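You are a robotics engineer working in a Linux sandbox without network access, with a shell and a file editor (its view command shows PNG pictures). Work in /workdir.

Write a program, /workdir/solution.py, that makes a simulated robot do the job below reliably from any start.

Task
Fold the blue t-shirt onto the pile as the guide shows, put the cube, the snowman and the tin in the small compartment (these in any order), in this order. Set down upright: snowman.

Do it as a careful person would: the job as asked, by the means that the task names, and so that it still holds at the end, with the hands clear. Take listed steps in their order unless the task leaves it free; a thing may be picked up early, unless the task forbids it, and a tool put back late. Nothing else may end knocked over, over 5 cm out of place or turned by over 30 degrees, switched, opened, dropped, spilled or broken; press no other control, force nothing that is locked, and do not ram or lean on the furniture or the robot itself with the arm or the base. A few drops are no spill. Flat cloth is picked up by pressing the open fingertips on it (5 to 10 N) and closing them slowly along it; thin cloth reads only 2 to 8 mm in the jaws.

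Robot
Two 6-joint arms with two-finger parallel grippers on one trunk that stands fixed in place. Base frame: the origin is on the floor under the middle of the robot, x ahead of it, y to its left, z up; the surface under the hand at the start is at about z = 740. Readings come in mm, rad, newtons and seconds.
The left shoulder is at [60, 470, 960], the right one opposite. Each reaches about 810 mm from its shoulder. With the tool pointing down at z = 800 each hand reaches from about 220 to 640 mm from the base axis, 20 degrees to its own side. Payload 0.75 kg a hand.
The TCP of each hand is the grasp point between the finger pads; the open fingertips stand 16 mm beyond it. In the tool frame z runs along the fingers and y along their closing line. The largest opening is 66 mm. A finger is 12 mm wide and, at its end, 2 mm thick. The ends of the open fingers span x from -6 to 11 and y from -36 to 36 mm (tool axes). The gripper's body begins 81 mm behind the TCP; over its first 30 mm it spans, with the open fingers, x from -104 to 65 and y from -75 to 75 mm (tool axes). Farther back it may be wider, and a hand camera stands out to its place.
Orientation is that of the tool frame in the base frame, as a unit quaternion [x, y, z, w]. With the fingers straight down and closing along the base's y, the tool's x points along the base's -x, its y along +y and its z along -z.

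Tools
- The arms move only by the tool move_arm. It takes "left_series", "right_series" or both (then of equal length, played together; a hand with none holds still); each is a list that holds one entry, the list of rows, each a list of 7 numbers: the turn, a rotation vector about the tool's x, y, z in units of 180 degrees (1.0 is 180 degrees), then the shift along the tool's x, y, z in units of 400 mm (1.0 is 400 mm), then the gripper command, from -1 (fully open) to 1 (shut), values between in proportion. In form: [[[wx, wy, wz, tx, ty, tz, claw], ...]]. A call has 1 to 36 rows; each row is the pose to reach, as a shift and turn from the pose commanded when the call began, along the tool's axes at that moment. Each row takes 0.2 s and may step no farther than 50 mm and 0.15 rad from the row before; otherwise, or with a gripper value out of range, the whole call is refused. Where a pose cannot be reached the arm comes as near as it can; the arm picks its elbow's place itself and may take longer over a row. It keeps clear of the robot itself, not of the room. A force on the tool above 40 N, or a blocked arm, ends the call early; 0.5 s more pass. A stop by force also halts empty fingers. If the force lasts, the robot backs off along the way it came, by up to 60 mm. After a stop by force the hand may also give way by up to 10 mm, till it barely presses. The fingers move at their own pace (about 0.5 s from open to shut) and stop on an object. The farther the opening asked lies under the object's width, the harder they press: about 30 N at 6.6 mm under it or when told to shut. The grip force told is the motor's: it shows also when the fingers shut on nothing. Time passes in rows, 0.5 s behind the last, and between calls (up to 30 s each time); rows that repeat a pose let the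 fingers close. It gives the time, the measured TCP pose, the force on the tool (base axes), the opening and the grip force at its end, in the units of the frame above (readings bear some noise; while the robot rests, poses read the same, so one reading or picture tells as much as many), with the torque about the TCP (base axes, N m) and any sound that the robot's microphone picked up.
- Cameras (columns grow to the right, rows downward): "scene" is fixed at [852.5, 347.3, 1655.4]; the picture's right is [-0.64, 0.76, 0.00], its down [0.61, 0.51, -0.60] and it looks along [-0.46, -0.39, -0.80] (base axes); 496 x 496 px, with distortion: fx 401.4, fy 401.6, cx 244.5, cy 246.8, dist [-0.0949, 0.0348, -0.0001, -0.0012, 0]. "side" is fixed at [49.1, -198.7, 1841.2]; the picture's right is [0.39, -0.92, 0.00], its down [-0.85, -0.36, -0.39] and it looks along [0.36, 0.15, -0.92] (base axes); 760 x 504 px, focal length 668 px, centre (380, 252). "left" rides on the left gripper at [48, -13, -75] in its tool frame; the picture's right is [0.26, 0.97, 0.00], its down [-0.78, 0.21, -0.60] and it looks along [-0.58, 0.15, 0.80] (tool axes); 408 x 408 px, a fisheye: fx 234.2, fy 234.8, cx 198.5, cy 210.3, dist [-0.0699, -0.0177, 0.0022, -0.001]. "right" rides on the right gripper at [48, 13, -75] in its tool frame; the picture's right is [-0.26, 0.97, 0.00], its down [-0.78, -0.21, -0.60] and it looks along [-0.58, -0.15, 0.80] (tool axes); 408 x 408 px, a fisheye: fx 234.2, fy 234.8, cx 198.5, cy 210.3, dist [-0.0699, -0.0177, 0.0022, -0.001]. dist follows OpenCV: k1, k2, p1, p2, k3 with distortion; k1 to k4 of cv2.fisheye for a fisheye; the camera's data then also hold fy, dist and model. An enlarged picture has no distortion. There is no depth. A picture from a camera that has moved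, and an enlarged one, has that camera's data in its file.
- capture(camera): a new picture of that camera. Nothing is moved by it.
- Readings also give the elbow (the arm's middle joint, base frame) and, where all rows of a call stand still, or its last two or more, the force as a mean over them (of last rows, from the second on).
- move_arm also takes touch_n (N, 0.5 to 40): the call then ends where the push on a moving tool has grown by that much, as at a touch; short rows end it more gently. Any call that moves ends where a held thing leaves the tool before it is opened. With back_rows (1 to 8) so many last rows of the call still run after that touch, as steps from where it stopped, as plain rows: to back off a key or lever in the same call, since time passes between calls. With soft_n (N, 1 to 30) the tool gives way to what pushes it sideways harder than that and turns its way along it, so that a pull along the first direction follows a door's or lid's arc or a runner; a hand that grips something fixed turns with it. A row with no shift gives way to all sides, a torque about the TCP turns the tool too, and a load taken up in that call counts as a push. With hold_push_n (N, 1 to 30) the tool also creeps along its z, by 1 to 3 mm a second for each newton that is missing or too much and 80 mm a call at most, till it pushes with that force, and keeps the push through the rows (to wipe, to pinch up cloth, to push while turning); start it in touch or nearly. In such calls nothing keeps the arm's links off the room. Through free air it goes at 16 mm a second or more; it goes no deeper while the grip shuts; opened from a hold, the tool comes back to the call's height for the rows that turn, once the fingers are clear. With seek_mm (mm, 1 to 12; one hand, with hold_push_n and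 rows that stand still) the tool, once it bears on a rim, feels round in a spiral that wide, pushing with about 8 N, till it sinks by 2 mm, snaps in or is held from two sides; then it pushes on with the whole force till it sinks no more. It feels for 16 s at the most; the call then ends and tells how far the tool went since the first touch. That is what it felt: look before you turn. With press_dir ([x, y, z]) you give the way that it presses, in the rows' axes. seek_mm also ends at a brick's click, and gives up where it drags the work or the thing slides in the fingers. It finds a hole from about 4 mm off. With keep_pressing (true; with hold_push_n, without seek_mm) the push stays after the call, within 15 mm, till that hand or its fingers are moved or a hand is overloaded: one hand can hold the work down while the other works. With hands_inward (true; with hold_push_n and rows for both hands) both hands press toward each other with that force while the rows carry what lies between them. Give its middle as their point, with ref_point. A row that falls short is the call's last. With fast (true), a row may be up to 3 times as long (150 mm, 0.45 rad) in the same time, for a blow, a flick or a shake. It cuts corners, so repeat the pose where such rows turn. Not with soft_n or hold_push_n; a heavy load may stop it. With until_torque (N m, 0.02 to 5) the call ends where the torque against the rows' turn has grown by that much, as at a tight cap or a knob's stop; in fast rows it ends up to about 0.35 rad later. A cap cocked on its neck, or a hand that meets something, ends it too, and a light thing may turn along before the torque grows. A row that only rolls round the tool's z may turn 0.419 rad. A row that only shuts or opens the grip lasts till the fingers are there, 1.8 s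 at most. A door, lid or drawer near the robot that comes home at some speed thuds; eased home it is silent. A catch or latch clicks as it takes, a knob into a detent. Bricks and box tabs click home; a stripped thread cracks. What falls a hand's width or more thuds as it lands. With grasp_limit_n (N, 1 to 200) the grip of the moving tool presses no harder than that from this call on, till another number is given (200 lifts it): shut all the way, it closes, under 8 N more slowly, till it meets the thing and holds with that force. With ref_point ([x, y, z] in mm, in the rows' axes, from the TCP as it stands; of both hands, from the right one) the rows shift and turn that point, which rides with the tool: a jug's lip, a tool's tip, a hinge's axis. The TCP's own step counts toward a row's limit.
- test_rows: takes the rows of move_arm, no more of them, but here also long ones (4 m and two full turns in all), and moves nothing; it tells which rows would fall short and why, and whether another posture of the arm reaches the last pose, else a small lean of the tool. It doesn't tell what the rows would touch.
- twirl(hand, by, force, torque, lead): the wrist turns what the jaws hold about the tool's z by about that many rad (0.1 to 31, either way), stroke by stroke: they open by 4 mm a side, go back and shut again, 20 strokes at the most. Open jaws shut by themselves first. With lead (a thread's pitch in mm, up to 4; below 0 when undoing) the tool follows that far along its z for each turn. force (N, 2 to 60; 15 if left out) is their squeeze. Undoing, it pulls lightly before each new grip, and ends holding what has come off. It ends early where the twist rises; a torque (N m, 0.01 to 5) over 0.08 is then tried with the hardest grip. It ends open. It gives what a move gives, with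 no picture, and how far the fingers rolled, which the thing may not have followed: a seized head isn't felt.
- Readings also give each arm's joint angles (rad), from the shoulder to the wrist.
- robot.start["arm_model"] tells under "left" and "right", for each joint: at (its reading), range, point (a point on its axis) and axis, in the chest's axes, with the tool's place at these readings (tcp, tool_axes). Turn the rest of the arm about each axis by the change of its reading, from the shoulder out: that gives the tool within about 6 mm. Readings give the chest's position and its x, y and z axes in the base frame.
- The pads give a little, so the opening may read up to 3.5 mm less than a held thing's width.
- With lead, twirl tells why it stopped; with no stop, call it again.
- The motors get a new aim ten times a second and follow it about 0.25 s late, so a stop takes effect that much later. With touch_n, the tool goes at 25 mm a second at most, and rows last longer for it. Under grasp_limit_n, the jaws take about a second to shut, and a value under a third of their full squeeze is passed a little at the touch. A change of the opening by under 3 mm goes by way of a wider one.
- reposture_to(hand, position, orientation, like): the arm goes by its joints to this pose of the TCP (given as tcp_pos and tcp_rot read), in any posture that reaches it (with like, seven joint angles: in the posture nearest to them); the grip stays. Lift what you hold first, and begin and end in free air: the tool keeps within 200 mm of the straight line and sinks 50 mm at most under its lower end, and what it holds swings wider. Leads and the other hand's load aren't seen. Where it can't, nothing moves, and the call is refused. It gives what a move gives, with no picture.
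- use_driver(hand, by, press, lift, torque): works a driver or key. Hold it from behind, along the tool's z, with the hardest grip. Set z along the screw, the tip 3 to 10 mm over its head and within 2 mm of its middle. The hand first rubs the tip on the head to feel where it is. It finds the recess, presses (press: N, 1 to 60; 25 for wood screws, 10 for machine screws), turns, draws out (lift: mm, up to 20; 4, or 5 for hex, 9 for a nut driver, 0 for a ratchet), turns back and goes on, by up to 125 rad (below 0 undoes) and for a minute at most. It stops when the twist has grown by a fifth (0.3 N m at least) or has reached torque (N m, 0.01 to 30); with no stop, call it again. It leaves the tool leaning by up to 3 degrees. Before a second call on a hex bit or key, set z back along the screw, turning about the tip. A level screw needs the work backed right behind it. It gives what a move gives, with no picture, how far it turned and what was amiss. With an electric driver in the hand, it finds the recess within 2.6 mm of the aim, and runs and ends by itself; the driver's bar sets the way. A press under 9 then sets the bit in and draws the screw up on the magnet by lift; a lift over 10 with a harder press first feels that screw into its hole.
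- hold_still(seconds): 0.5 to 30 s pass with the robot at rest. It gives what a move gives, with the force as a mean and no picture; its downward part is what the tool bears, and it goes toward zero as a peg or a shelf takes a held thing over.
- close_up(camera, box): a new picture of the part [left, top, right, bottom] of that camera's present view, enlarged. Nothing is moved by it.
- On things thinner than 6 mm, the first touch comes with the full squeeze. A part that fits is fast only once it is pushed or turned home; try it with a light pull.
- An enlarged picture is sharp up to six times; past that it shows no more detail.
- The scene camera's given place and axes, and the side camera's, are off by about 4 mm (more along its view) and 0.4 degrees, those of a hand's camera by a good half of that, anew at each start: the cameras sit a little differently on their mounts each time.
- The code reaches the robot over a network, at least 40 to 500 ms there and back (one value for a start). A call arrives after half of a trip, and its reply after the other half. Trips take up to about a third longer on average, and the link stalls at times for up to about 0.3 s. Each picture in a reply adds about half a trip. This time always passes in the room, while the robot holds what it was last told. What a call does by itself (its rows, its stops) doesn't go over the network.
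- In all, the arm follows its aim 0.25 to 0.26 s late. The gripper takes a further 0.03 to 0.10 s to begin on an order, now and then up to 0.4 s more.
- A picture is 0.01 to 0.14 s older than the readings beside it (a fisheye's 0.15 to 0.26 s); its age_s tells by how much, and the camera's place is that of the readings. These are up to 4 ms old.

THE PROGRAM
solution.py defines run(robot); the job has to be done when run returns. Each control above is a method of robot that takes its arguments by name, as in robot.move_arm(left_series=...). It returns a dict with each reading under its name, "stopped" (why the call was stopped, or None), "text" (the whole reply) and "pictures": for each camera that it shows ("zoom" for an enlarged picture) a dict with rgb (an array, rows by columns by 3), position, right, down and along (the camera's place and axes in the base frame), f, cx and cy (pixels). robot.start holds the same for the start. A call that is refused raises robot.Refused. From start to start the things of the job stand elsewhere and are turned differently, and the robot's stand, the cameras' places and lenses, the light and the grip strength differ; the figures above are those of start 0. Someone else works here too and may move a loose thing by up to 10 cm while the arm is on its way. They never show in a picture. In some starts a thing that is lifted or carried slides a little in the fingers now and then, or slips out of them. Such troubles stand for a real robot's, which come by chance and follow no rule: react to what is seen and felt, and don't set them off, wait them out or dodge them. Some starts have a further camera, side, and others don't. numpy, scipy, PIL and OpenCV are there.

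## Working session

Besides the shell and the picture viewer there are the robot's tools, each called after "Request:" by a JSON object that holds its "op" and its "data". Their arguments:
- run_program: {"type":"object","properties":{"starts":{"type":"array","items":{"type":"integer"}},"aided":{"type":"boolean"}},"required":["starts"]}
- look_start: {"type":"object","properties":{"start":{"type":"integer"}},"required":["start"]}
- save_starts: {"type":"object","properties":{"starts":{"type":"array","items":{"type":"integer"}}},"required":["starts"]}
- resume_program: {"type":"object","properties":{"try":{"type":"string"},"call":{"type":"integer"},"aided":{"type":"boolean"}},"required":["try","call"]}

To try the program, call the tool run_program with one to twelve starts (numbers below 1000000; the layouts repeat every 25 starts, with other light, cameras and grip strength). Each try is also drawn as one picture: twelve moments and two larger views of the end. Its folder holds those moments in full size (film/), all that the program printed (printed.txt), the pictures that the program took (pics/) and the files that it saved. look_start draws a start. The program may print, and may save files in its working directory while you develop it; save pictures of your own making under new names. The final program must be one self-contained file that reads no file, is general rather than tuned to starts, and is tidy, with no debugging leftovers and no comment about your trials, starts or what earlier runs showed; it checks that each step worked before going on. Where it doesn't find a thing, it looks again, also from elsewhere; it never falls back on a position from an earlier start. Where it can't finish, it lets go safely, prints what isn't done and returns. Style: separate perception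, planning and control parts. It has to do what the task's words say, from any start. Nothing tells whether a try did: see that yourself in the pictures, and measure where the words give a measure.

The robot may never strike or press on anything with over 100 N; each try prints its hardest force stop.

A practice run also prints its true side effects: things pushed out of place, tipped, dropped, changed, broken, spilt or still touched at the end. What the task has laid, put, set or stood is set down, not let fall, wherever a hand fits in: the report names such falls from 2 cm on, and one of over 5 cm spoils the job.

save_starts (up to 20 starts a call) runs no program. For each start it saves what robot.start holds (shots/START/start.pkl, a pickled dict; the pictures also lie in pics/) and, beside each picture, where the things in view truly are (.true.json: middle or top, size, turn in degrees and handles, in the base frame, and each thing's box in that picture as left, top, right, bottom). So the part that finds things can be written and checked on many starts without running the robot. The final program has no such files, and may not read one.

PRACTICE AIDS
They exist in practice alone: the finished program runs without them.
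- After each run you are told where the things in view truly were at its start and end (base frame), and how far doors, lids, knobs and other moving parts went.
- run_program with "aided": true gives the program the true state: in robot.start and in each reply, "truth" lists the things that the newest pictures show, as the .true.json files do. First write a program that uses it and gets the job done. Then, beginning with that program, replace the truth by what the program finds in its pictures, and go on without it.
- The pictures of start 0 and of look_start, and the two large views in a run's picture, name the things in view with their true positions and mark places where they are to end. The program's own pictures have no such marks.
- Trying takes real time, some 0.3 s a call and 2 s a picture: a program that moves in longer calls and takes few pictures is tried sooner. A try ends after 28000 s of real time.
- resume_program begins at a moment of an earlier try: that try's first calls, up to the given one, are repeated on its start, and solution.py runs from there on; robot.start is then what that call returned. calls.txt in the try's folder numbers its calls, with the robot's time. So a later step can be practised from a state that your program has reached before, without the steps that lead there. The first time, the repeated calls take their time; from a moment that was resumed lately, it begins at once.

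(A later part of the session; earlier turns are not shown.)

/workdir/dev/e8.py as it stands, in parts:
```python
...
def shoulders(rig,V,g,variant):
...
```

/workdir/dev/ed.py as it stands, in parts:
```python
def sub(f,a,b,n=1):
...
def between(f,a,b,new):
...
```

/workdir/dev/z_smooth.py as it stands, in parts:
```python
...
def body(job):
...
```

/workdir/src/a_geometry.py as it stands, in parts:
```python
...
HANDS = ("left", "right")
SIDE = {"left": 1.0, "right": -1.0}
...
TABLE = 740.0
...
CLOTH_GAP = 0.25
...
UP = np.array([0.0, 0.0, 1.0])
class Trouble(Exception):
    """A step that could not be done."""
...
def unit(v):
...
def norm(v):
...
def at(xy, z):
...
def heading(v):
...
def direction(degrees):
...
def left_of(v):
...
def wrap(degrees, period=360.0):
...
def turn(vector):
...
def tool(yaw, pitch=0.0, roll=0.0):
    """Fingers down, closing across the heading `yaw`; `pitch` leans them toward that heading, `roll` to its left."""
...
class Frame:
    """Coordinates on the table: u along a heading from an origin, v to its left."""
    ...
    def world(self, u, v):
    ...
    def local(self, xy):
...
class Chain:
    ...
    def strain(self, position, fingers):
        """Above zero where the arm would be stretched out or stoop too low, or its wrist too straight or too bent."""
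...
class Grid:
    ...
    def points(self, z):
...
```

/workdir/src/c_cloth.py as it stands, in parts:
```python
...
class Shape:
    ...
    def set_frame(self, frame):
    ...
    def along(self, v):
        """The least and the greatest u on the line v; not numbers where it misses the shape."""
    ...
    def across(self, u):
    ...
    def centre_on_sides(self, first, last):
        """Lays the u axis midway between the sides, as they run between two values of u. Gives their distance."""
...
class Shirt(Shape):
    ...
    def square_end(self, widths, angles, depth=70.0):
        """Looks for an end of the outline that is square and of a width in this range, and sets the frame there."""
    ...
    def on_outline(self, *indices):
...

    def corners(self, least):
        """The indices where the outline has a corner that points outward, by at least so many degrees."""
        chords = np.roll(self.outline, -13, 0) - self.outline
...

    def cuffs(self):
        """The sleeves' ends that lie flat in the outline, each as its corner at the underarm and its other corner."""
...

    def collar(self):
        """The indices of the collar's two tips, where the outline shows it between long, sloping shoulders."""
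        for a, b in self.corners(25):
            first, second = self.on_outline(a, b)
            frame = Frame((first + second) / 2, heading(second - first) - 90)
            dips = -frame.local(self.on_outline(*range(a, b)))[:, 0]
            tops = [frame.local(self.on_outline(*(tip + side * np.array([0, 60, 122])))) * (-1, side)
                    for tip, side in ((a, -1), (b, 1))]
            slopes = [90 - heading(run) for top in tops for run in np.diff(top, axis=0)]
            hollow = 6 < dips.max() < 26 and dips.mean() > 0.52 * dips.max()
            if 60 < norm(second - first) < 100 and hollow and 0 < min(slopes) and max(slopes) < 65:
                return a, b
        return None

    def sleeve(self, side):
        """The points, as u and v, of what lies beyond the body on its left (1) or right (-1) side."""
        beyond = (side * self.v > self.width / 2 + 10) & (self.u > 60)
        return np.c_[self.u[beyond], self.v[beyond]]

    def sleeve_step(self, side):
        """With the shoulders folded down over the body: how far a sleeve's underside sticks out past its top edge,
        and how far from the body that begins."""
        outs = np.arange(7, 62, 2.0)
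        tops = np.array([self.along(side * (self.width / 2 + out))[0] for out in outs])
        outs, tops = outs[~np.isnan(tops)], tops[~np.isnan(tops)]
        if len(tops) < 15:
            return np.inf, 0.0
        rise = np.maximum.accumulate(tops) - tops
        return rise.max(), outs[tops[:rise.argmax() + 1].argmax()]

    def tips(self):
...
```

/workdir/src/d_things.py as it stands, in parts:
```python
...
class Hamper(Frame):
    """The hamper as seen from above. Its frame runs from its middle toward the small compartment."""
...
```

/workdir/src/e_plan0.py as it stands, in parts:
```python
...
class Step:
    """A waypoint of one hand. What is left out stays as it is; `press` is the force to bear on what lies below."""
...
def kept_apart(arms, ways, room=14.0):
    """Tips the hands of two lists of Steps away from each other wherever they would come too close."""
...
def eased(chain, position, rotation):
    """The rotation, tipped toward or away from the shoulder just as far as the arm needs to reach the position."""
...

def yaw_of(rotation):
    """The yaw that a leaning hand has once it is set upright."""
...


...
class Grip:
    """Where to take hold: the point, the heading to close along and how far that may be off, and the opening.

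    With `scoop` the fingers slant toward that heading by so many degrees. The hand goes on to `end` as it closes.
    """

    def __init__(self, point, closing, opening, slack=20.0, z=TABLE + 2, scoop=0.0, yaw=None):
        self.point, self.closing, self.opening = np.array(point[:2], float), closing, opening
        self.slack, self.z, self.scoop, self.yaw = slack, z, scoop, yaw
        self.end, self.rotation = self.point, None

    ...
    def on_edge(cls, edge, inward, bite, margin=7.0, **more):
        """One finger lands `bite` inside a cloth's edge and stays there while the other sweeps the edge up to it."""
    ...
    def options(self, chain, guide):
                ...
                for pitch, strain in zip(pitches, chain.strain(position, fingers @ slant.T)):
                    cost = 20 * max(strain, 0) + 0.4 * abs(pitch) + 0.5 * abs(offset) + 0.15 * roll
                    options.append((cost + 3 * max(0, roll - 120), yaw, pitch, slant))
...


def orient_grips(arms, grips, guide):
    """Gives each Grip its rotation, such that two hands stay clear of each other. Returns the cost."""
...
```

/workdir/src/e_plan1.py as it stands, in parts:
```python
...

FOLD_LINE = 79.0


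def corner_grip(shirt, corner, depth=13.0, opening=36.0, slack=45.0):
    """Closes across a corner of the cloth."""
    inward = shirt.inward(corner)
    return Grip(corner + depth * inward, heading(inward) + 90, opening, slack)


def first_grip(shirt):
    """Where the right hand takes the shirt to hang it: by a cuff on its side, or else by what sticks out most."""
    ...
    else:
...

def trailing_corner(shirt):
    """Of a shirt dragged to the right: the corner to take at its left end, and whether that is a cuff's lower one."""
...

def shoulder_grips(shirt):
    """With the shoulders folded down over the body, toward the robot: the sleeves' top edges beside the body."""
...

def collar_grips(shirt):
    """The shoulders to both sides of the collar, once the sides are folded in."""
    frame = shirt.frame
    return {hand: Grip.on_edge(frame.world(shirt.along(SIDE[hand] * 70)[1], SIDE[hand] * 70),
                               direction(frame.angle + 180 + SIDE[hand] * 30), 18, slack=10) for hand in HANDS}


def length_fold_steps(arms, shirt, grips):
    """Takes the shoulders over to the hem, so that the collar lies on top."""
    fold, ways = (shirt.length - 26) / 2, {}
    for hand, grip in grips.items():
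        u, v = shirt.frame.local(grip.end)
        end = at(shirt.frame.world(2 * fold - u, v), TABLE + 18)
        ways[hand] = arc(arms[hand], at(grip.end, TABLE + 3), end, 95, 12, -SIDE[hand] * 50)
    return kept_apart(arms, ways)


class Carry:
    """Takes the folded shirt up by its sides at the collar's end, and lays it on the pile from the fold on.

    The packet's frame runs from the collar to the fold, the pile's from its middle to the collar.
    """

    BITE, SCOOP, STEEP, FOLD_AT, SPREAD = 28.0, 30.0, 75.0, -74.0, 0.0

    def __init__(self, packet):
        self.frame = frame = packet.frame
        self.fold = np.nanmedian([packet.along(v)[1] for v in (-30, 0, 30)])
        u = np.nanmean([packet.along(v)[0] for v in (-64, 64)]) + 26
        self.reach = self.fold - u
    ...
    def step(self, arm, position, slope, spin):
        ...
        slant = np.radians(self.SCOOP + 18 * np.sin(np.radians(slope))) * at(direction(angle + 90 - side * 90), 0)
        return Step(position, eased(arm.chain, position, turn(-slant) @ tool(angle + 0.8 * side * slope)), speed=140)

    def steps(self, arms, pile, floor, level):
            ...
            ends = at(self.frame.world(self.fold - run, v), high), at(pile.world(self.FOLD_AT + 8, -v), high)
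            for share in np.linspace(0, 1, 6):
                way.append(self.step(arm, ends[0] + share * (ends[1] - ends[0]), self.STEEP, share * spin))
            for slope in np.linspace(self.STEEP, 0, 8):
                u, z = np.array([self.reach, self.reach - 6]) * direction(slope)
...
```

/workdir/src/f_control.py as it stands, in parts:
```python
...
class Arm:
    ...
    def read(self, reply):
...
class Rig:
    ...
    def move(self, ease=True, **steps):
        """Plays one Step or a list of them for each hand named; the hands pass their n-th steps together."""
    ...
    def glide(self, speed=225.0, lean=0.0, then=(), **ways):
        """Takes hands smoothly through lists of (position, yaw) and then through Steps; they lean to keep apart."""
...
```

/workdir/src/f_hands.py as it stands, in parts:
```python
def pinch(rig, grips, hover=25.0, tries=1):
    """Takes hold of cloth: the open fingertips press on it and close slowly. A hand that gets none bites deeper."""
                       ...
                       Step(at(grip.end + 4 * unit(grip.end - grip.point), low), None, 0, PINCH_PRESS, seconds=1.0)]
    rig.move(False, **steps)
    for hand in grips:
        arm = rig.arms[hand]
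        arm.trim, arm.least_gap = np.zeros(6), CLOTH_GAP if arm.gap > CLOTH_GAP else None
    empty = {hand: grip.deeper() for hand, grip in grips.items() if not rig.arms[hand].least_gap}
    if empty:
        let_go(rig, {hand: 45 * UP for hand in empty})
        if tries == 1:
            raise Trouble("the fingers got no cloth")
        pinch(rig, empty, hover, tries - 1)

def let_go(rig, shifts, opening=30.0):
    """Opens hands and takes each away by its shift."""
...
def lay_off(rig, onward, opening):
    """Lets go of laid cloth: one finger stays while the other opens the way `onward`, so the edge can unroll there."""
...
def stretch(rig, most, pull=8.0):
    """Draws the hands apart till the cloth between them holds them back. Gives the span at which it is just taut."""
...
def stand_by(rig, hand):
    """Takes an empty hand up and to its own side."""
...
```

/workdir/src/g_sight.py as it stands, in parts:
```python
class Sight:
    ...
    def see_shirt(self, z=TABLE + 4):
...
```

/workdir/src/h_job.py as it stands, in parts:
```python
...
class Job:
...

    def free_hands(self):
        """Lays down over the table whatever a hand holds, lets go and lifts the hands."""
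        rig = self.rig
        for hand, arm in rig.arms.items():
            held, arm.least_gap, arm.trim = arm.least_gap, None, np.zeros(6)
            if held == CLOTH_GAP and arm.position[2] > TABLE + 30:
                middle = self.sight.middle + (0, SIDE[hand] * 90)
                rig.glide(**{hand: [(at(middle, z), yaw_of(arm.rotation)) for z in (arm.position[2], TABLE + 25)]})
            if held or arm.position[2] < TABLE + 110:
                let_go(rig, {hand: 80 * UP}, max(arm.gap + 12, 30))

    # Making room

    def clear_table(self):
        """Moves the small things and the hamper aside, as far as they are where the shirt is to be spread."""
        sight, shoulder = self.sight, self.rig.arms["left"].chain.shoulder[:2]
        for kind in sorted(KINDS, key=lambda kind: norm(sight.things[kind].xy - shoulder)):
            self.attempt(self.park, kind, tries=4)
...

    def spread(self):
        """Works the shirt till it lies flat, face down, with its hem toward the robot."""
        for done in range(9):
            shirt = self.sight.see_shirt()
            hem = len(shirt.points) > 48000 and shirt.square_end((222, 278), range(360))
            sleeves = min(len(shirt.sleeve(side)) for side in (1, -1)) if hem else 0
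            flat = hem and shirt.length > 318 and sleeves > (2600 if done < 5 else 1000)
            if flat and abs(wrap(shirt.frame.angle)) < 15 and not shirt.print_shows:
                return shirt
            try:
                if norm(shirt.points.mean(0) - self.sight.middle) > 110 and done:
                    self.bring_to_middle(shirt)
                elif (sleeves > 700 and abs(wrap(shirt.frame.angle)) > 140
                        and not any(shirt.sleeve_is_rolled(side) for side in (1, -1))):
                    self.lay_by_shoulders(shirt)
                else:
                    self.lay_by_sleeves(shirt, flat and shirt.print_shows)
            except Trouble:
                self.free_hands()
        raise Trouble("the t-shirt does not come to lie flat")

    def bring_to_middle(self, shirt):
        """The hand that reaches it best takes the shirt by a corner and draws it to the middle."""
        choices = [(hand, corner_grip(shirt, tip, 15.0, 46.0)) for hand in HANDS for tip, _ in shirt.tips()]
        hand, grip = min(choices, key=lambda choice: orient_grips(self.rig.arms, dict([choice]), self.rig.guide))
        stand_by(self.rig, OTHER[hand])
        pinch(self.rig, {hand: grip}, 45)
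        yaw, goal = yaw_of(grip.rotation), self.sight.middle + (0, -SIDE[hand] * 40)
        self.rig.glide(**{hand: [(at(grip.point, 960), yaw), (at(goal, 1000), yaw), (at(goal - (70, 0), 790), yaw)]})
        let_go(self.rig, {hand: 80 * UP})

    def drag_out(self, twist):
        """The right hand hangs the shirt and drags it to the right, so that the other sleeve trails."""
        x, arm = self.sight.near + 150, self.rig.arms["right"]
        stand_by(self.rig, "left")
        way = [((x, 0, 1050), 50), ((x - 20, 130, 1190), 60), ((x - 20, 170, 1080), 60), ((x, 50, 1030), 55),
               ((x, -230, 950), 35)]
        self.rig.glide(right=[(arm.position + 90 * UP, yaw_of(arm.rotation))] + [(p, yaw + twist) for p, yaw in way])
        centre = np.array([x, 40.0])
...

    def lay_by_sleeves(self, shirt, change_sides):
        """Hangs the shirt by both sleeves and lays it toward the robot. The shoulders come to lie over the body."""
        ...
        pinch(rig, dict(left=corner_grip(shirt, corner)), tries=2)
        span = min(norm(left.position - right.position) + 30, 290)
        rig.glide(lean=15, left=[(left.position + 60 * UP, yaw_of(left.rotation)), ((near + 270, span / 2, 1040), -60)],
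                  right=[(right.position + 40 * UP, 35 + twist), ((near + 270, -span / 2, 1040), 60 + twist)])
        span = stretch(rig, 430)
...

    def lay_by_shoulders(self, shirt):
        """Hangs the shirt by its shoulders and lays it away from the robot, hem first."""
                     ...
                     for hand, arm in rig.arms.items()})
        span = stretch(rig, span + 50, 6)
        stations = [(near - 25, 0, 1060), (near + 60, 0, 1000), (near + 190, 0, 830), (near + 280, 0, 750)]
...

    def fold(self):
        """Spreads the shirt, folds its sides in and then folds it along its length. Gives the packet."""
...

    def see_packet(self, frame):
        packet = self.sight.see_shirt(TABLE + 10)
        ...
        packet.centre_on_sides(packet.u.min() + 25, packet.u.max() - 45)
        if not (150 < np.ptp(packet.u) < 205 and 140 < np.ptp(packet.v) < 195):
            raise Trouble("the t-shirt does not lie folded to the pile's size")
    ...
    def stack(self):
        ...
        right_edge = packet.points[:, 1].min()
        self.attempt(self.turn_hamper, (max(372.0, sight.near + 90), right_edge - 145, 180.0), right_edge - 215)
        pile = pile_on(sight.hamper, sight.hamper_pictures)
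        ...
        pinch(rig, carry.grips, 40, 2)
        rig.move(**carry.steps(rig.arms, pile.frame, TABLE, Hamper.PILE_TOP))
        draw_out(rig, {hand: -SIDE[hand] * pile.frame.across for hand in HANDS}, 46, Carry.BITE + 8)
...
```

View /workdir/tmp/m.png

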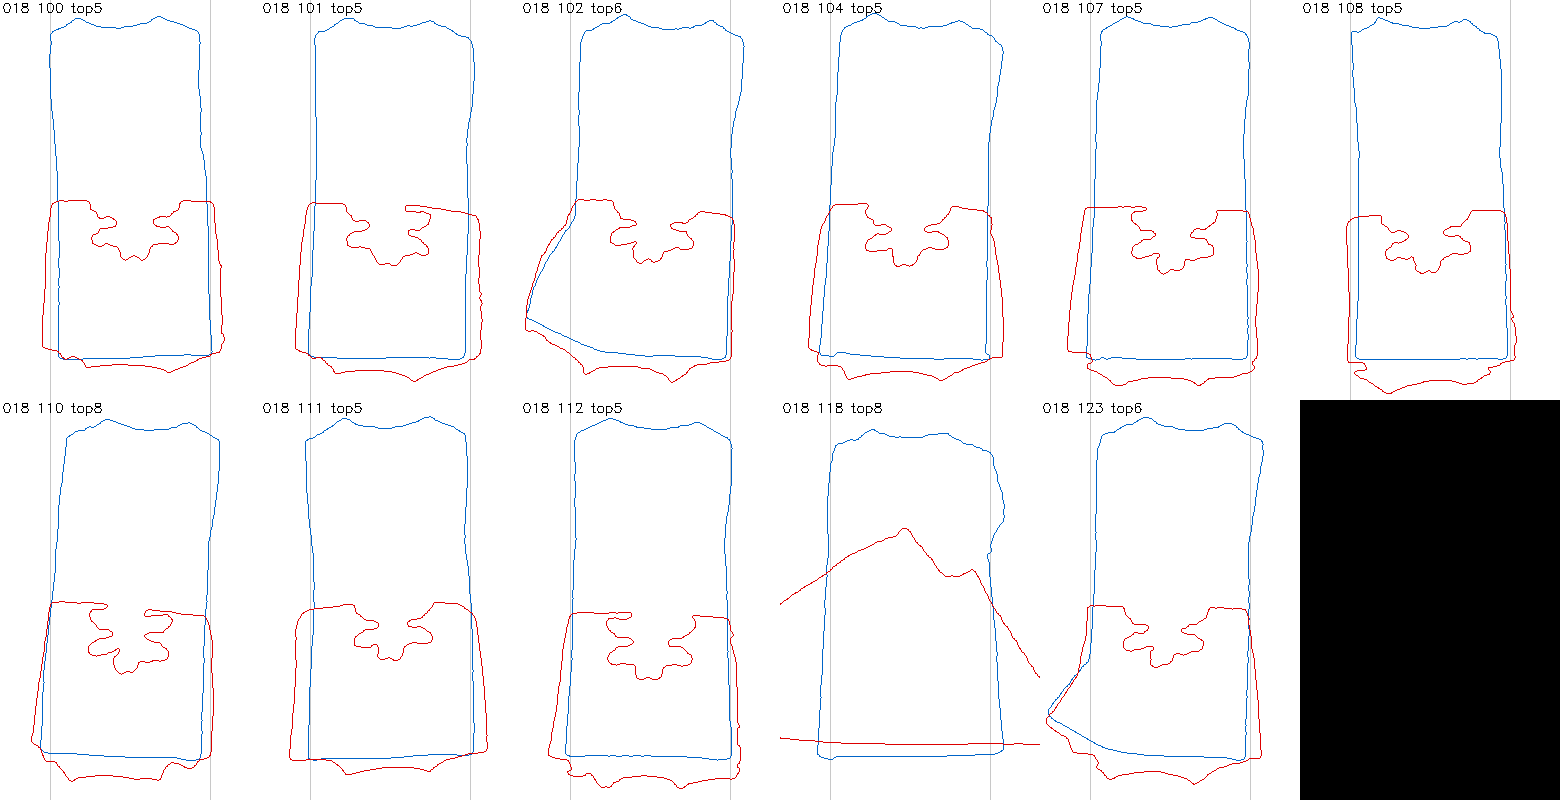

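```bash
cd /workdir && grep -h "lean22" runs/018_start*/log.txt | grep pinch | sed 's/.*pinch//; s/rot=.*gap/gap/; s/q=.*//' | head -24; cat > /tmp/e.py <<'E'
exec(open('dev/ed.py').read())
f='src/c_cloth.py'
between(f,'    def corners(self, least):','    def cuffs(self):','''    def bends(self):
        """By how many degrees the outline turns at each of its points; above zero at a corner that points outward."""
        chords = np.roll(self.outline, -13, 0) - self.outline
        headings = np.degrees(np.arctan2(chords[:, 1], chords[:, 0]))
        return wrap(headings - np.roll(headings, 13))

    def corners(self, least):
        """Pairs of indices of neighbouring corners that point outward."""
        bends = self.bends()
        peaks = np.max([np.roll(bends, shift) for shift in range(-14, 15)], 0)
        corners = np.flatnonzero((bends > least) & (bends >= peaks))
        return zip(corners, np.r_[corners[1:], corners[:1] + len(bends)])

''')
between(f,'    def collar(self):','    def sleeve(self, side):','''    def collar(self):
        """The indices of the collar's two tips, where the outline shows it between long, sloping shoulders."""
        for a, b in self.corners(22):
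            first, second = self.on_outline(a, b)
            frame = Frame((first + second) / 2, heading(second - first) - 90)
            dips = -frame.local(self.on_outline(*range(a, b)))[:, 0]
            hollow = 60 < norm(second - first) < 100 and 5 < dips.max() < 26 and dips.mean() > 0.5 * dips.max()
            tops = [frame.local(self.on_outline(*(tip + side * np.array([0, 60, 110])))) * (-1, side)
                    for tip, side in ((a, -1), (b, 1))]
            slopes = np.array([[90 - heading(run) for run in np.diff(top, axis=0)] for top in tops])
            if hollow and (slopes > (3, -25)).all() and (slopes < (55, 65)).all():
                return a, b
        return None

    def shoulder_length(self, tip, side):
        """How far the outline runs smoothly from a tip of the collar, along the shoulder and the sleeve's top edge."""
        bends = np.take(self.bends(), tip + side * np.arange(70, 125), mode="wrap")
        return 70 + int(np.argmax(np.r_[(bends < -16) | (bends > 45), True]))

''')
sub(f,'''    def sleeve_step(self, side):
        """With the shoulders folded down over the body: how far a sleeve's underside sticks out past its top edge,
        and how far from the body that begins."""
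        outs = np.arange(7, 62, 2.0)
        tops = np.array([self.along(side * (self.width / 2 + out))[0] for out in outs])
        outs, tops = outs[~np.isnan(tops)], tops[~np.isnan(tops)]
        if len(tops) < 15:
            return np.inf, 0.0
        rise = np.maximum.accumulate(tops) - tops
        return rise.max(), outs[tops[:rise.argmax() + 1].argmax()]
''','''    def sleeve_step(self, side):
        """With the shoulders folded down over the body: how far a sleeve's underside sticks out past its top edge."""
        tops = np.array([self.along(side * (self.width / 2 + out))[0] for out in range(7, 62, 2)])
        tops = tops[~np.isnan(tops)]
        return (np.maximum.accumulate(tops) - tops).max() if len(tops) >= 15 else np.inf
''')
f='src/e_plan1.py'
sub(f,'FOLD_LINE = 79.0','FOLD_LINE, HEM_LINE, CUFF_SHIFT = 73.0, 68.0, 18.0')
between(f,'def first_grip(shirt):','def trailing_corner(shirt):','''def first_grips(shirt):
    """Where the right hand may take the shirt to hang it, the best first: a cuff on its side, or what sticks out."""
    middle, tips = shirt.points.mean(0), [tip for tip, _ in shirt.tips()]
    corners = sorted(tips, key=lambda tip: 0.25 * (tip - middle)[1] - norm(tip - middle))
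    if len(shirt.points) > SPREAD_AREA:
        cuffs = [lower for lower, _ in shirt.cuffs() if lower[1] < middle[1]]
        corners = cuffs + sorted(tips, key=lambda tip: tip[1] - 0.3 * tip[0])
    return [corner_grip(shirt, corner, 15.0, 46.0, slack=30.0, pitch=22.0) for corner in corners]


def sleeve_grips(shirt):
    """A cuff that shows, and the tip of the outline that lies as far from it as the other cuff would."""
    cuffs, pairs = shirt.cuffs(), []
    for lower, _ in cuffs:
        tip = max((tip for tip, _ in shirt.tips()), key=lambda tip: norm(tip - lower))
        others = [other[0] for other in cuffs if min(norm(corner - tip) for corner in other) < 25]
        pairs.append((abs(norm(tip - lower) - 370), lower, others[0] if others else tip))
    misfit, *corners = min(pairs, key=lambda pair: pair[0], default=[np.inf])
    if misfit > 70:
        return None
    return dict(zip(HANDS, [corner_grip(shirt, corner) for corner in sorted(corners, key=lambda corner: -corner[1])]))


''')
sub(f,'''def corner_grip(shirt, corner, depth=13.0, opening=36.0, slack=45.0):''','''def corner_grip(shirt, corner, depth=13.0, opening=36.0, slack=45.0, pitch=0.0):''')
sub(f,'heading(inward) + 90, opening, slack)','heading(inward) + 90, opening, slack, pitch=pitch)')
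between(f,'def shoulder_grips(shirt):','def collar_grips(shirt):','''def folded_shoulder_grips(shirt):
    """With the shoulders folded down over the body, toward the robot: the sleeves' top edges beside the body."""
    frame, grips = shirt.frame, {}
    for side in (1, -1):
        tucked = shirt.sleeve_step(side) > 1.5
        v = side * (shirt.width / 2 + (12 if tucked else 17))
        slope = np.nan_to_num(shirt.along(v + side * 8)[0] - shirt.along(v - side * 4)[0]) / 12
        inward = unit(frame.along - side * frame.across * np.clip(slope, -0.3, 0.35))
        grips["left" if side * frame.across[1] > 0 else "right"] = Grip.on_edge(
            frame.world(shirt.along(v)[0], v), inward, 14 if tucked else 17, slack=15)
    return grips if all(np.isfinite(grip.point).all() for grip in grips.values()) else None


def open_shoulder_grips(shirt):
    """With the collar in the outline, on the side away from the robot: the sleeves' top edges beyond the seams."""
    tips, grips = shirt.collar(), {}
    if not tips or abs(wrap(heading(np.diff(shirt.on_outline(*tips), axis=0)[0]) - 90)) > 70:
        return None
    for hand, tip in zip(("right", "left"), tips):
        index = tip + SIDE[hand] * min(shirt.shoulder_length(tip, SIDE[hand]) - 8, 112)
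        before, edge, after = shirt.on_outline(index - 12, index, index + 12)
        grips[hand] = Grip.on_edge(edge, left_of(unit(after - before)), 16, slack=20)
    return grips


def arc(arm, start, end, height, count=8, twist=(0.0, 0.0, 0.0)):
    """Steps along half an ellipse, on which the hand also makes a turn, given as a vector in degrees."""
    steps = []
    for share in np.arange(1, count + 1) / count:
        position = start + (end - start) * (1 - np.cos(np.pi * share)) / 2 + UP * height * np.sin(np.pi * share)
        steps.append(reachable(arm.chain, position, turn(np.radians(twist) * share) @ arm.rotation, speed=150))
    return steps


def cuff_grip(shirt, side):
    """The outermost end of a sleeve of the flat shirt."""
    sleeve = shirt.sleeve(side)
    u = sleeve[(side * sleeve[:, 1]).argmax(), 0] - 16
    edge = shirt.frame.world(u, shirt.across(u)[(1 + side) // 2])
    return Grip.on_edge(edge, -side * shirt.frame.across, 22, slack=10, scoop=22)


def cuff_fold_steps(arm, frame, grip, side):
    """Takes a cuff over the shirt, so that its side follows and comes to lie along the fold line."""
    reach = side * frame.local(grip.end)[1] - FOLD_LINE
    end = grip.end - side * frame.across * (2 * reach - 4) + CUFF_SHIFT * frame.along
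    return arc(arm, at(grip.end, TABLE + 3), at(end, TABLE + 14.5 - 2.5 * side), 0.58 * reach)


def hem_grip(shirt, side):
    """The shirt's side at a corner of the hem."""
    u = shirt.u[(side * shirt.v - 0.4 * shirt.u).argmax()] + 14
    edge = shirt.frame.world(u, shirt.across(u)[(1 + side) // 2])
    return Grip.on_edge(edge, -side * shirt.frame.across, 17, slack=10, scoop=15, yaw=shirt.frame.angle)


def hem_fold_steps(arm, shirt, grip, side):
    """Takes a corner of the hem over the fold line; the fingers turn with it."""
    end = shirt.frame.world(14, side * (2 * HEM_LINE - shirt.width / 2 + 15))
    return arc(arm, at(grip.end, TABLE + 3), at(end, TABLE + 9), 42, 6, side * 32 * at(shirt.frame.along, 0))


''')
between(f,'def collar_grips(shirt):','class Carry:','''def collar_grips(shirt):
    """The shoulders to both sides of the collar, once the sides are folded in."""
    frame, grips = shirt.frame, {}
    for hand, edge in zip(("right", "left"), shirt.across(shirt.length - 45)):
        v = SIDE[hand] * min(abs(edge) - 8, 70)
        grips[hand] = Grip.on_edge(frame.world(shirt.along(v)[1], v), direction(frame.angle + 180 + SIDE[hand] * 30), 18,
                                   slack=10)
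    return grips


def length_fold_steps(arms, shirt, grips):
    """Takes the shoulders over to the hem, so that the collar lies on top."""
    fold, ways = (shirt.length - 26) / 2, {}
    for hand, grip in grips.items():
        u, v = shirt.frame.local(grip.end)
        end = at(shirt.frame.world(2 * fold - u, v), TABLE + 18)
        ways[hand] = arc(arms[hand], at(grip.end, TABLE + 3), end, 95, 12, -SIDE[hand] * 50 * UP)
    return kept_apart(arms, ways)


''')
sub(f,'self.fold = np.nanmedian([packet.along(v)[1] for v in (-30, 0, 30)])','self.fold = np.mean([packet.u[side * packet.v > 40].max() for side in (1, -1)]) - 2')
sub(f,'for v in (-64, 64)]) + 26','for v in (-60, 60)]) + 26')
sub(f,'''        return Step(position, eased(arm.chain, position, turn(-slant) @ tool(angle + 0.8 * side * slope)), speed=140)''','''        return reachable(arm.chain, position, turn(-slant) @ tool(angle + 0.8 * side * slope), speed=140)''')
sub(f,'''            for share in np.linspace(0, 1, 6):
                way.append(self.step(arm, ends[0] + share * (ends[1] - ends[0]), self.STEEP, share * spin))
''','''            for share in np.r_[(1 - np.cos(np.linspace(0, np.pi, 15))) / 2, 1, 1, 1]:
                way.append(self.step(arm, ends[0] + share * (ends[1] - ends[0]), self.STEEP, share * spin))
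''')
sub(f,'28.0, 30.0, 75.0, -74.0, 0.0','28.0, 30.0, 75.0, -80.0, 0.0')
sub(f,'FOLD_LINE, HEM_LINE','SPREAD_AREA = 48000\nFOLD_LINE, HEM_LINE')
f='src/e_plan0.py'
sub(f,'''def yaw_of(rotation):''','''def reachable(chain, position, rotation, **more):
    """The Step to a pose; where tipping the hand is not enough to reach it, it lies a little nearer to the shoulder."""
    for nearer in range(0, 31, 3):
        place = position + nearer * unit(chain.shoulder - position) * (1, 1, 0)
        step = Step(place, eased(chain, place, rotation), **more)
        if chain.strain(place, step.rotation[:, 2]) <= 0 or norm(place - chain.shoulder) < 600:
            break
    return step


def yaw_of(rotation):''')
sub(f,'''    With `scoop` the fingers slant toward that heading by so many degrees. The hand goes on to `end` as it closes.
''','''    With `scoop` the fingers slant toward that heading by so many degrees, with `pitch` across it. The hand goes on to
    `end` as it closes.
''')
sub(f,'scoop=0.0, yaw=None):','scoop=0.0, pitch=0.0, yaw=None):')
sub(f,'self.slack, self.z, self.scoop, self.yaw = slack, z, scoop, yaw','self.slack, self.z, self.scoop, self.pitch, self.yaw = slack, z, scoop, pitch, yaw')
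sub(f,'0.4 * abs(pitch) + 0.5','0.4 * abs(pitch - self.pitch) + 0.5')
f='src/f_hands.py'
sub(f,'''    rig.move(False, **steps)
    for hand in grips:
        arm = rig.arms[hand]
        arm.trim, arm.least_gap = np.zeros(6), CLOTH_GAP if arm.gap > CLOTH_GAP else None
''','''    try:
        rig.move(False, **steps)
    except Halted:
        for grip in grips.values():
            grip.z += 4
    for hand in grips:
        arm = rig.arms[hand]
        arm.trim, arm.least_gap = np.zeros(6), CLOTH_GAP if CLOTH_GAP < arm.gap < 12 else None
''')
sub(f,'''def let_go(rig''','''def take_over(rig, ways):
    """Hands that hold cloth follow lists of Steps. If one is stopped, the others take the cloth back and let go."""
    try:
        rig.move(**ways)
    except Halted:
        holding = {hand: rig.arms[hand] for hand in ways if rig.arms[hand].least_gap}
        for hand, arm in holding.items():
            passed = np.argmin([norm(step.position - arm.position) for step in ways[hand]])
        if holding:
            rig.move(**{hand: ways[hand][passed::-1] for hand in ways})
        let_go(rig, {hand: 70 * UP for hand in ways})
        raise


def let_go(rig''')
f='src/h_job.py'
between(f,'    def spread(self):','    def bring_to_middle','''    def spread(self):
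        """Works the shirt till it lies flat, face down, with its hem toward the robot."""
        tried = []
        for done in range(14):
            shirt = self.sight.see_shirt()
            hem = len(shirt.points) > SPREAD_AREA and shirt.square_end((222, 278), range(360))
            sleeves = min(len(shirt.sleeve(side)) for side in (1, -1)) if hem else 0
            flat = hem and shirt.length > 322 and sleeves > (3000 if done < 6 else 1500)
            if flat and abs(wrap(shirt.frame.angle)) < 15 and not shirt.print_shows:
                return shirt
            halved = sleeves > 700 and abs(wrap(shirt.frame.angle)) > 140
            name, step, grips = self.way_to_spread(shirt, halved, tried)
            tried.append(name)
            try:
                step(grips)
            except Trouble:
                self.free_hands()
        raise Trouble("the t-shirt does not come to lie flat")

    def way_to_spread(self, shirt, halved, tried):
        """The most promising way that the hands can reach, and that has not just been tried twice."""
        ways, opened = [], len(shirt.points) > SPREAD_AREA
        turn_over = opened and shirt.print_shows and not halved and "other side" not in tried[-2:]
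        if halved:
            ways.append(("folded shoulders", self.lay_by_shoulders, folded_shoulder_grips(shirt)))
        if opened and not turn_over:
            ways.append(("shoulders", self.lay_by_shoulders, open_shoulder_grips(shirt)))
            ways.append(("sleeves", self.lay_by_sleeves, sleeve_grips(shirt)))
        name, step = ("other side", self.turn_over) if turn_over else ("one corner", self.lay_by_corner)
        corners = first_grips(shirt)[:3]
        ways += [(name, step, dict(right=corners[(k + tried.count(name) // 2) % len(corners)])) for k in range(2)]
        for way in ways:
            fresh = tried[-2:] != [way[0]] * 2 or way[0] == name
            if way[2] and fresh and orient_grips(self.rig.arms, way[2], self.rig.guide) < 250:
                return way
        return "middle", self.bring_to_middle, shirt

''')
between(f,'    def lay_by_sleeves(self','        span = min(norm(left.position - right.position) + 30','''    def turn_over(self, grips):
        """Changes the sleeve that the right hand holds, so that the shirt comes to lie with its other side up."""
        rig = self.rig
        stand_by(rig, "left")
        pinch(rig, grips, 45, 2)
        shirt = self.drag_out(0)
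        stand_by(rig, "left")
        rig.glide(right=[(at(rig.arms["right"].position + (0, 60, 0), TABLE + 30), 35)])
        let_go(rig, dict(right=90 * UP))
        self.lay_by_corner(dict(right=corner_grip(shirt, trailing_corner(shirt)[0])))

    def lay_by_corner(self, grips):
        """The right hand drags the shirt out by a corner, and the left hand takes the end that trails."""
        stand_by(self.rig, "left")
        pinch(self.rig, grips, 45, 2)
        for twist in (0, -50):
            shirt = self.drag_out(twist)
            corner, is_cuff = trailing_corner(shirt)
            if is_cuff:
                break
        self.lay_by_sleeves(dict(left=corner_grip(shirt, corner)), twist)

    def lay_by_sleeves(self, grips, twist=0.0):
        """Hangs the shirt by both sleeves and lays it toward the robot. The shoulders come to lie over the body."""
        rig, near = self.rig, self.sight.near
        left, right = rig.arms["left"], rig.arms["right"]
        pinch(rig, grips, tries=2)
''')
sub(f,"right=[(right.position + 40 * UP, 35 + twist), (","right=[(right.position + 40 * UP, yaw_of(right.rotation)), (")
between(f,'    def lay_by_shoulders(self','        span = stretch(rig, span + 50','''    def lay_by_shoulders(self, grips):
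        """Hangs the shirt by its shoulders and lays it away from the robot, hem first."""
        rig, near = self.rig, self.sight.near
        pinch(rig, grips, tries=2)
        span = np.clip(norm(rig.arms["left"].position - rig.arms["right"].position), 225, 265)
        rig.glide(**{hand: [(arm.position + 50 * UP, yaw_of(arm.rotation))]
                     + [((near + x, SIDE[hand] * span / 2, z), -SIDE[hand] * 72) for x, z in ((100, 1000), (5, 1100))]
                     for hand, arm in rig.arms.items()})
''')
sub(f,"span = stretch(rig, span + 50, 6)","span = stretch(rig, 315, 6)")
between(f,'    def fold(self):','    def see_packet','''    def see_in_frame(self, shirt):
        """Looks at the shirt again, in the frame that it had when it lay flat."""
        now = self.sight.see_shirt()
        now.set_frame(shirt.frame)
        now.width = shirt.width
        return now

    def fold_side(self, shirt, hand):
        """Folds the side next to a hand in, by its cuff and, if that does not follow, by the corner of its hem."""
        rig, side = self.rig, SIDE[hand]
        for _ in range(5):
            if len(shirt.sleeve(side)) > 300:
                grip, plan = cuff_grip(shirt, side), cuff_fold_steps
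            elif (side * shirt.v[shirt.u < 70]).max() > HEM_LINE + 24:
                grip, plan = hem_grip(shirt, side), hem_fold_steps
            else:
                return shirt
            self.fold_in(shirt, hand, grip, plan)
            shirt = self.see_in_frame(shirt)
        raise Trouble("a side of the t-shirt does not stay folded in")

    def fold_in(self, shirt, hand, grip, plan):
        try:
            pinch(self.rig, {hand: grip}, tries=2)
            take_over(self.rig, {hand: plan(self.rig.arms[hand], shirt, grip, SIDE[hand])})
            lay_off(self.rig, {hand: -SIDE[hand] * shirt.frame.across}, 32)
        except Trouble:
            self.free_hands()

    def fold(self):
        """Spreads the shirt, folds its sides in and then folds it along its length. Gives the packet."""
        shirt = self.spread()
        for hand in HANDS:
            shirt = self.fold_side(shirt, hand)
        for _ in range(3):
            if not 120 < shirt.centre_on_sides(15, 280) < 180 or shirt.u.max() < 300:
                break
            shirt.length = shirt.u.max()
            grips = collar_grips(shirt)
            try:
                pinch(self.rig, grips, tries=2)
                take_over(self.rig, length_fold_steps(self.rig.arms, shirt, grips))
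                lay_off(self.rig, {hand: -shirt.frame.along for hand in HANDS}, 36)
                return self.see_packet(shirt.frame)
            except Trouble:
                self.free_hands()
                shirt = self.see_in_frame(shirt)
        raise Trouble("the t-shirt does not lie folded to the pile's size")

''')
sub(f,"if not (150 < np.ptp(packet.u) < 205 and 140 < np.ptp(packet.v) < 195):","if not (150 < np.ptp(packet.u) < 205 and 135 < np.ptp(packet.v) < 200):")
sub(f,"max(372.0, sight.near + 90)","max(372.0, sight.edge + 50)")
sub(f,"rig.move(**carry.steps(rig.arms, pile.frame, TABLE, Hamper.PILE_TOP))","take_over(rig, carry.steps(rig.arms, pile.frame, TABLE, Hamper.PILE_TOP))")
between(f,'    def free_hands(self):','    # Making room','''    def free_hands(self):
        """Lays down over the table whatever the hands hold, lets go and lifts them."""
        arms, ways, lifts = self.rig.arms, {}, {}
        for hand, arm in arms.items():
            held, arm.least_gap, arm.trim = arm.least_gap, None, np.zeros(6)
            if held == CLOTH_GAP and arm.position[2] > TABLE + 30:
                middle = self.sight.middle + (0, SIDE[hand] * 110)
                ways[hand] = [(at(middle + (x, 0), z), yaw_of(arm.rotation))
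                              for x, z in ((30, arm.position[2]), (-70, TABLE + 25))]
            if held or arm.position[2] < TABLE + 110:
                lifts[hand] = 80 * UP
        if ways:
            self.rig.glide(**ways)
        if lifts:
            let_go(self.rig, lifts, max(max(arms[hand].gap for hand in lifts) + 12, 30))

''')
f='src/e_plan1.py'
sub(f,'''def cuff_fold_steps(arm, frame, grip, side):
    """Takes a cuff over the shirt, so that its side follows and comes to lie along the fold line."""
''','''def cuff_fold_steps(arm, shirt, grip, side):
    """Takes a cuff over the shirt, so that its side follows and comes to lie along the fold line."""
    frame = shirt.frame
''')
f='src/f_hands.py'
between(f,'        holding = {hand: rig.arms','        let_go(rig, {hand: 70','''        if any(rig.arms[hand].least_gap for hand in ways):
            passed = np.argmin([norm(step.position - rig.arms["left"].position) for step in ways["left"]])
            rig.move(**{hand: way[passed::-1] for hand, way in ways.items()})
''')
sub(f,"if any(rig.arms[hand].least_gap for hand in ways):","if len(ways) > 1:")
sub(f,"If one is stopped, the others take the cloth back and let go.","If they are stopped, they let go; two hands first go back.")
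E
python3 /tmp/e.py && python3 dev/v18.py 018,012,013,014,015 && python3 -c "
import cv2; im=cv2.imread('/workdir/tmp/m.png'); print(im.shape)"
```

```text
 yaw0/lean22 | l aim=[505, 178, 742] d=[4.8, 0.7, 5.6] gap=1.8 
 yaw0/lean22 | r aim=[519, -163, 742] d=[3.6, -4.3, 0.6] gap=1.9 
 yaw-2/lean22 | l aim=[502, 173, 742] d=[2.0, 4.3, -1.8] gap=1.8 
 yaw-2/lean22 | r aim=[498, -173, 742] d=[0.8, -5.2, -1.2] gap=1.8 
 yaw-3/lean22 | l aim=[544, 164, 742] d=[2.1, 8.0, -1.8] gap=1.8 
 yaw-3/lean22 | r aim=[523, -176, 742] d=[5.2, -7.8, 0.3] gap=1.8 
 yaw-2/lean22 | l aim=[525, 170, 742] d=[4.7, 5.6, 2.1] gap=1.9 
 yaw-2/lean22 | r aim=[511, -167, 742] d=[4.8, -5.2, 2.3] gap=1.5 
 yaw-1/lean22 | l aim=[532, 178, 742] d=[3.7, 6.1, 0.3] gap=2.9 
 yaw-1/lean22 | r aim=[536, -167, 742] d=[4.1, -7.5, 2.3] gap=1.9 
 yaw-1/lean22 | l aim=[556, 184, 742] d=[4.0, 5.9, 0.4] gap=2.4 
 yaw-1/lean22 | r aim=[555, -159, 742] d=[5.7, -9.5, 1.1] gap=2.2 
 yaw-4/lean22 | l aim=[507, 162, 742] d=[2.9, 7.4, 1.1] gap=1.8 
 yaw-4/lean22 | r aim=[491, -179, 742] d=[5.0, -4.4, 2.7] gap=1.8 
 yaw1/lean22 | l aim=[498, 168, 742] d=[1.4, 5.1, -2.4] gap=1.6 
 yaw1/lean22 | r aim=[521, -166, 742] d=[0.7, -4.8, -3.8] gap=1.9 
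 yaw-1/lean22 | l aim=[550, 180, 742] d=[5.0, 7.1, 1.9] gap=1.8 
 yaw-1/lean22 | r aim=[551, -164, 742] d=[1.8, -9.8, -0.2] gap=1.8 
 yaw-0/lean22 | l aim=[504, 159, 742] d=[4.7, 6.6, 0.2] gap=1.6 
 yaw-0/lean22 | r aim=[496, -168, 742] d=[1.4, -7.0, -1.3] gap=0.9 
 yaw-1/lean22 | l aim=[530, 152, 742] d=[2.7, 7.1, -1.2] gap=1.9 
 yaw-1/lean22 | r aim=[512, -189, 742] d=[4.0, -17.1, 3.7] gap=4.9 
(3230, 1700, 3)
```

```bash
cd /workdir; wc -l src/*.py dev/*.py; cat build.sh; ls runs | tail -20
```

```text
   278 src/a_geometry.py
   156 src/b_calib.py
   183 src/c_cloth.py
   212 src/d_things.py
   237 src/e_plan0.py
   291 src/e_plan1.py
   237 src/f_control.py
   146 src/f_hands.py
    69 src/g_setup.py
    95 src/g_sight.py
   307 src/h_job.py
    53 dev/dbg.py
    16 dev/e1.py
    75 dev/e12.py
    89 dev/e13.py
   145 dev/e14.py
   119 dev/e15.py
    26 dev/e2.py
    28 dev/e3.py
    13 dev/e4.py
    39 dev/e5.py
     5 dev/e6.py
     3 dev/e7.py
    48 dev/e8.py
     4 dev/ed.py
    41 dev/fake.py
    25 dev/fake2.py
    27 dev/fit1.py
     9 dev/fit2.py
    45 dev/fit3.py
     8 dev/heap.py
    67 dev/lib0.py
    12 dev/mont.py
    17 dev/overview.py
    14 dev/p18.py
    11 dev/q18.py
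     5 dev/r16.py
    19 dev/reg0.py
    63 dev/reg1.py
    15 dev/sheet.py
    15 dev/shirts.py
    11 dev/t1.py
    69 dev/u15.py
     9 dev/v1.py
    13 dev/v10.py
    11 dev/v11.py
    22 dev/v12.py
    18 dev/v13.py
     8 dev/v14.py
    22 dev/v15.py
    11 dev/v16.py
    10 dev/v17.py
    21 dev/v18.py
    27 dev/v2.py
    14 dev/v3.py
    11 dev/v4.py
    10 dev/v5.py
     4 dev/v6.py
    10 dev/v7.py
     9 dev/v8.py
    11 dev/v9.py
    31 dev/x_common.py
    49 dev/y_common.py
    33 dev/z_smooth.py
  3701 total
#!/bin/bash
cd /workdir
if [ -n "$1" ]; then cat src/*.py dev/dbg.py "$@" > solution.py; else cat src/*.py > solution.py; fi
python3 -m py_compile solution.py && wc -l solution.py
017_start107
017_start108
017_start110
017_start111
017_start112
017_start116
017_start118
017_start123
018_start100
018_start101
018_start102
018_start104
018_start107
018_start108
018_start110
018_start111
018_start112
018_start116
018_start118
018_start123
```

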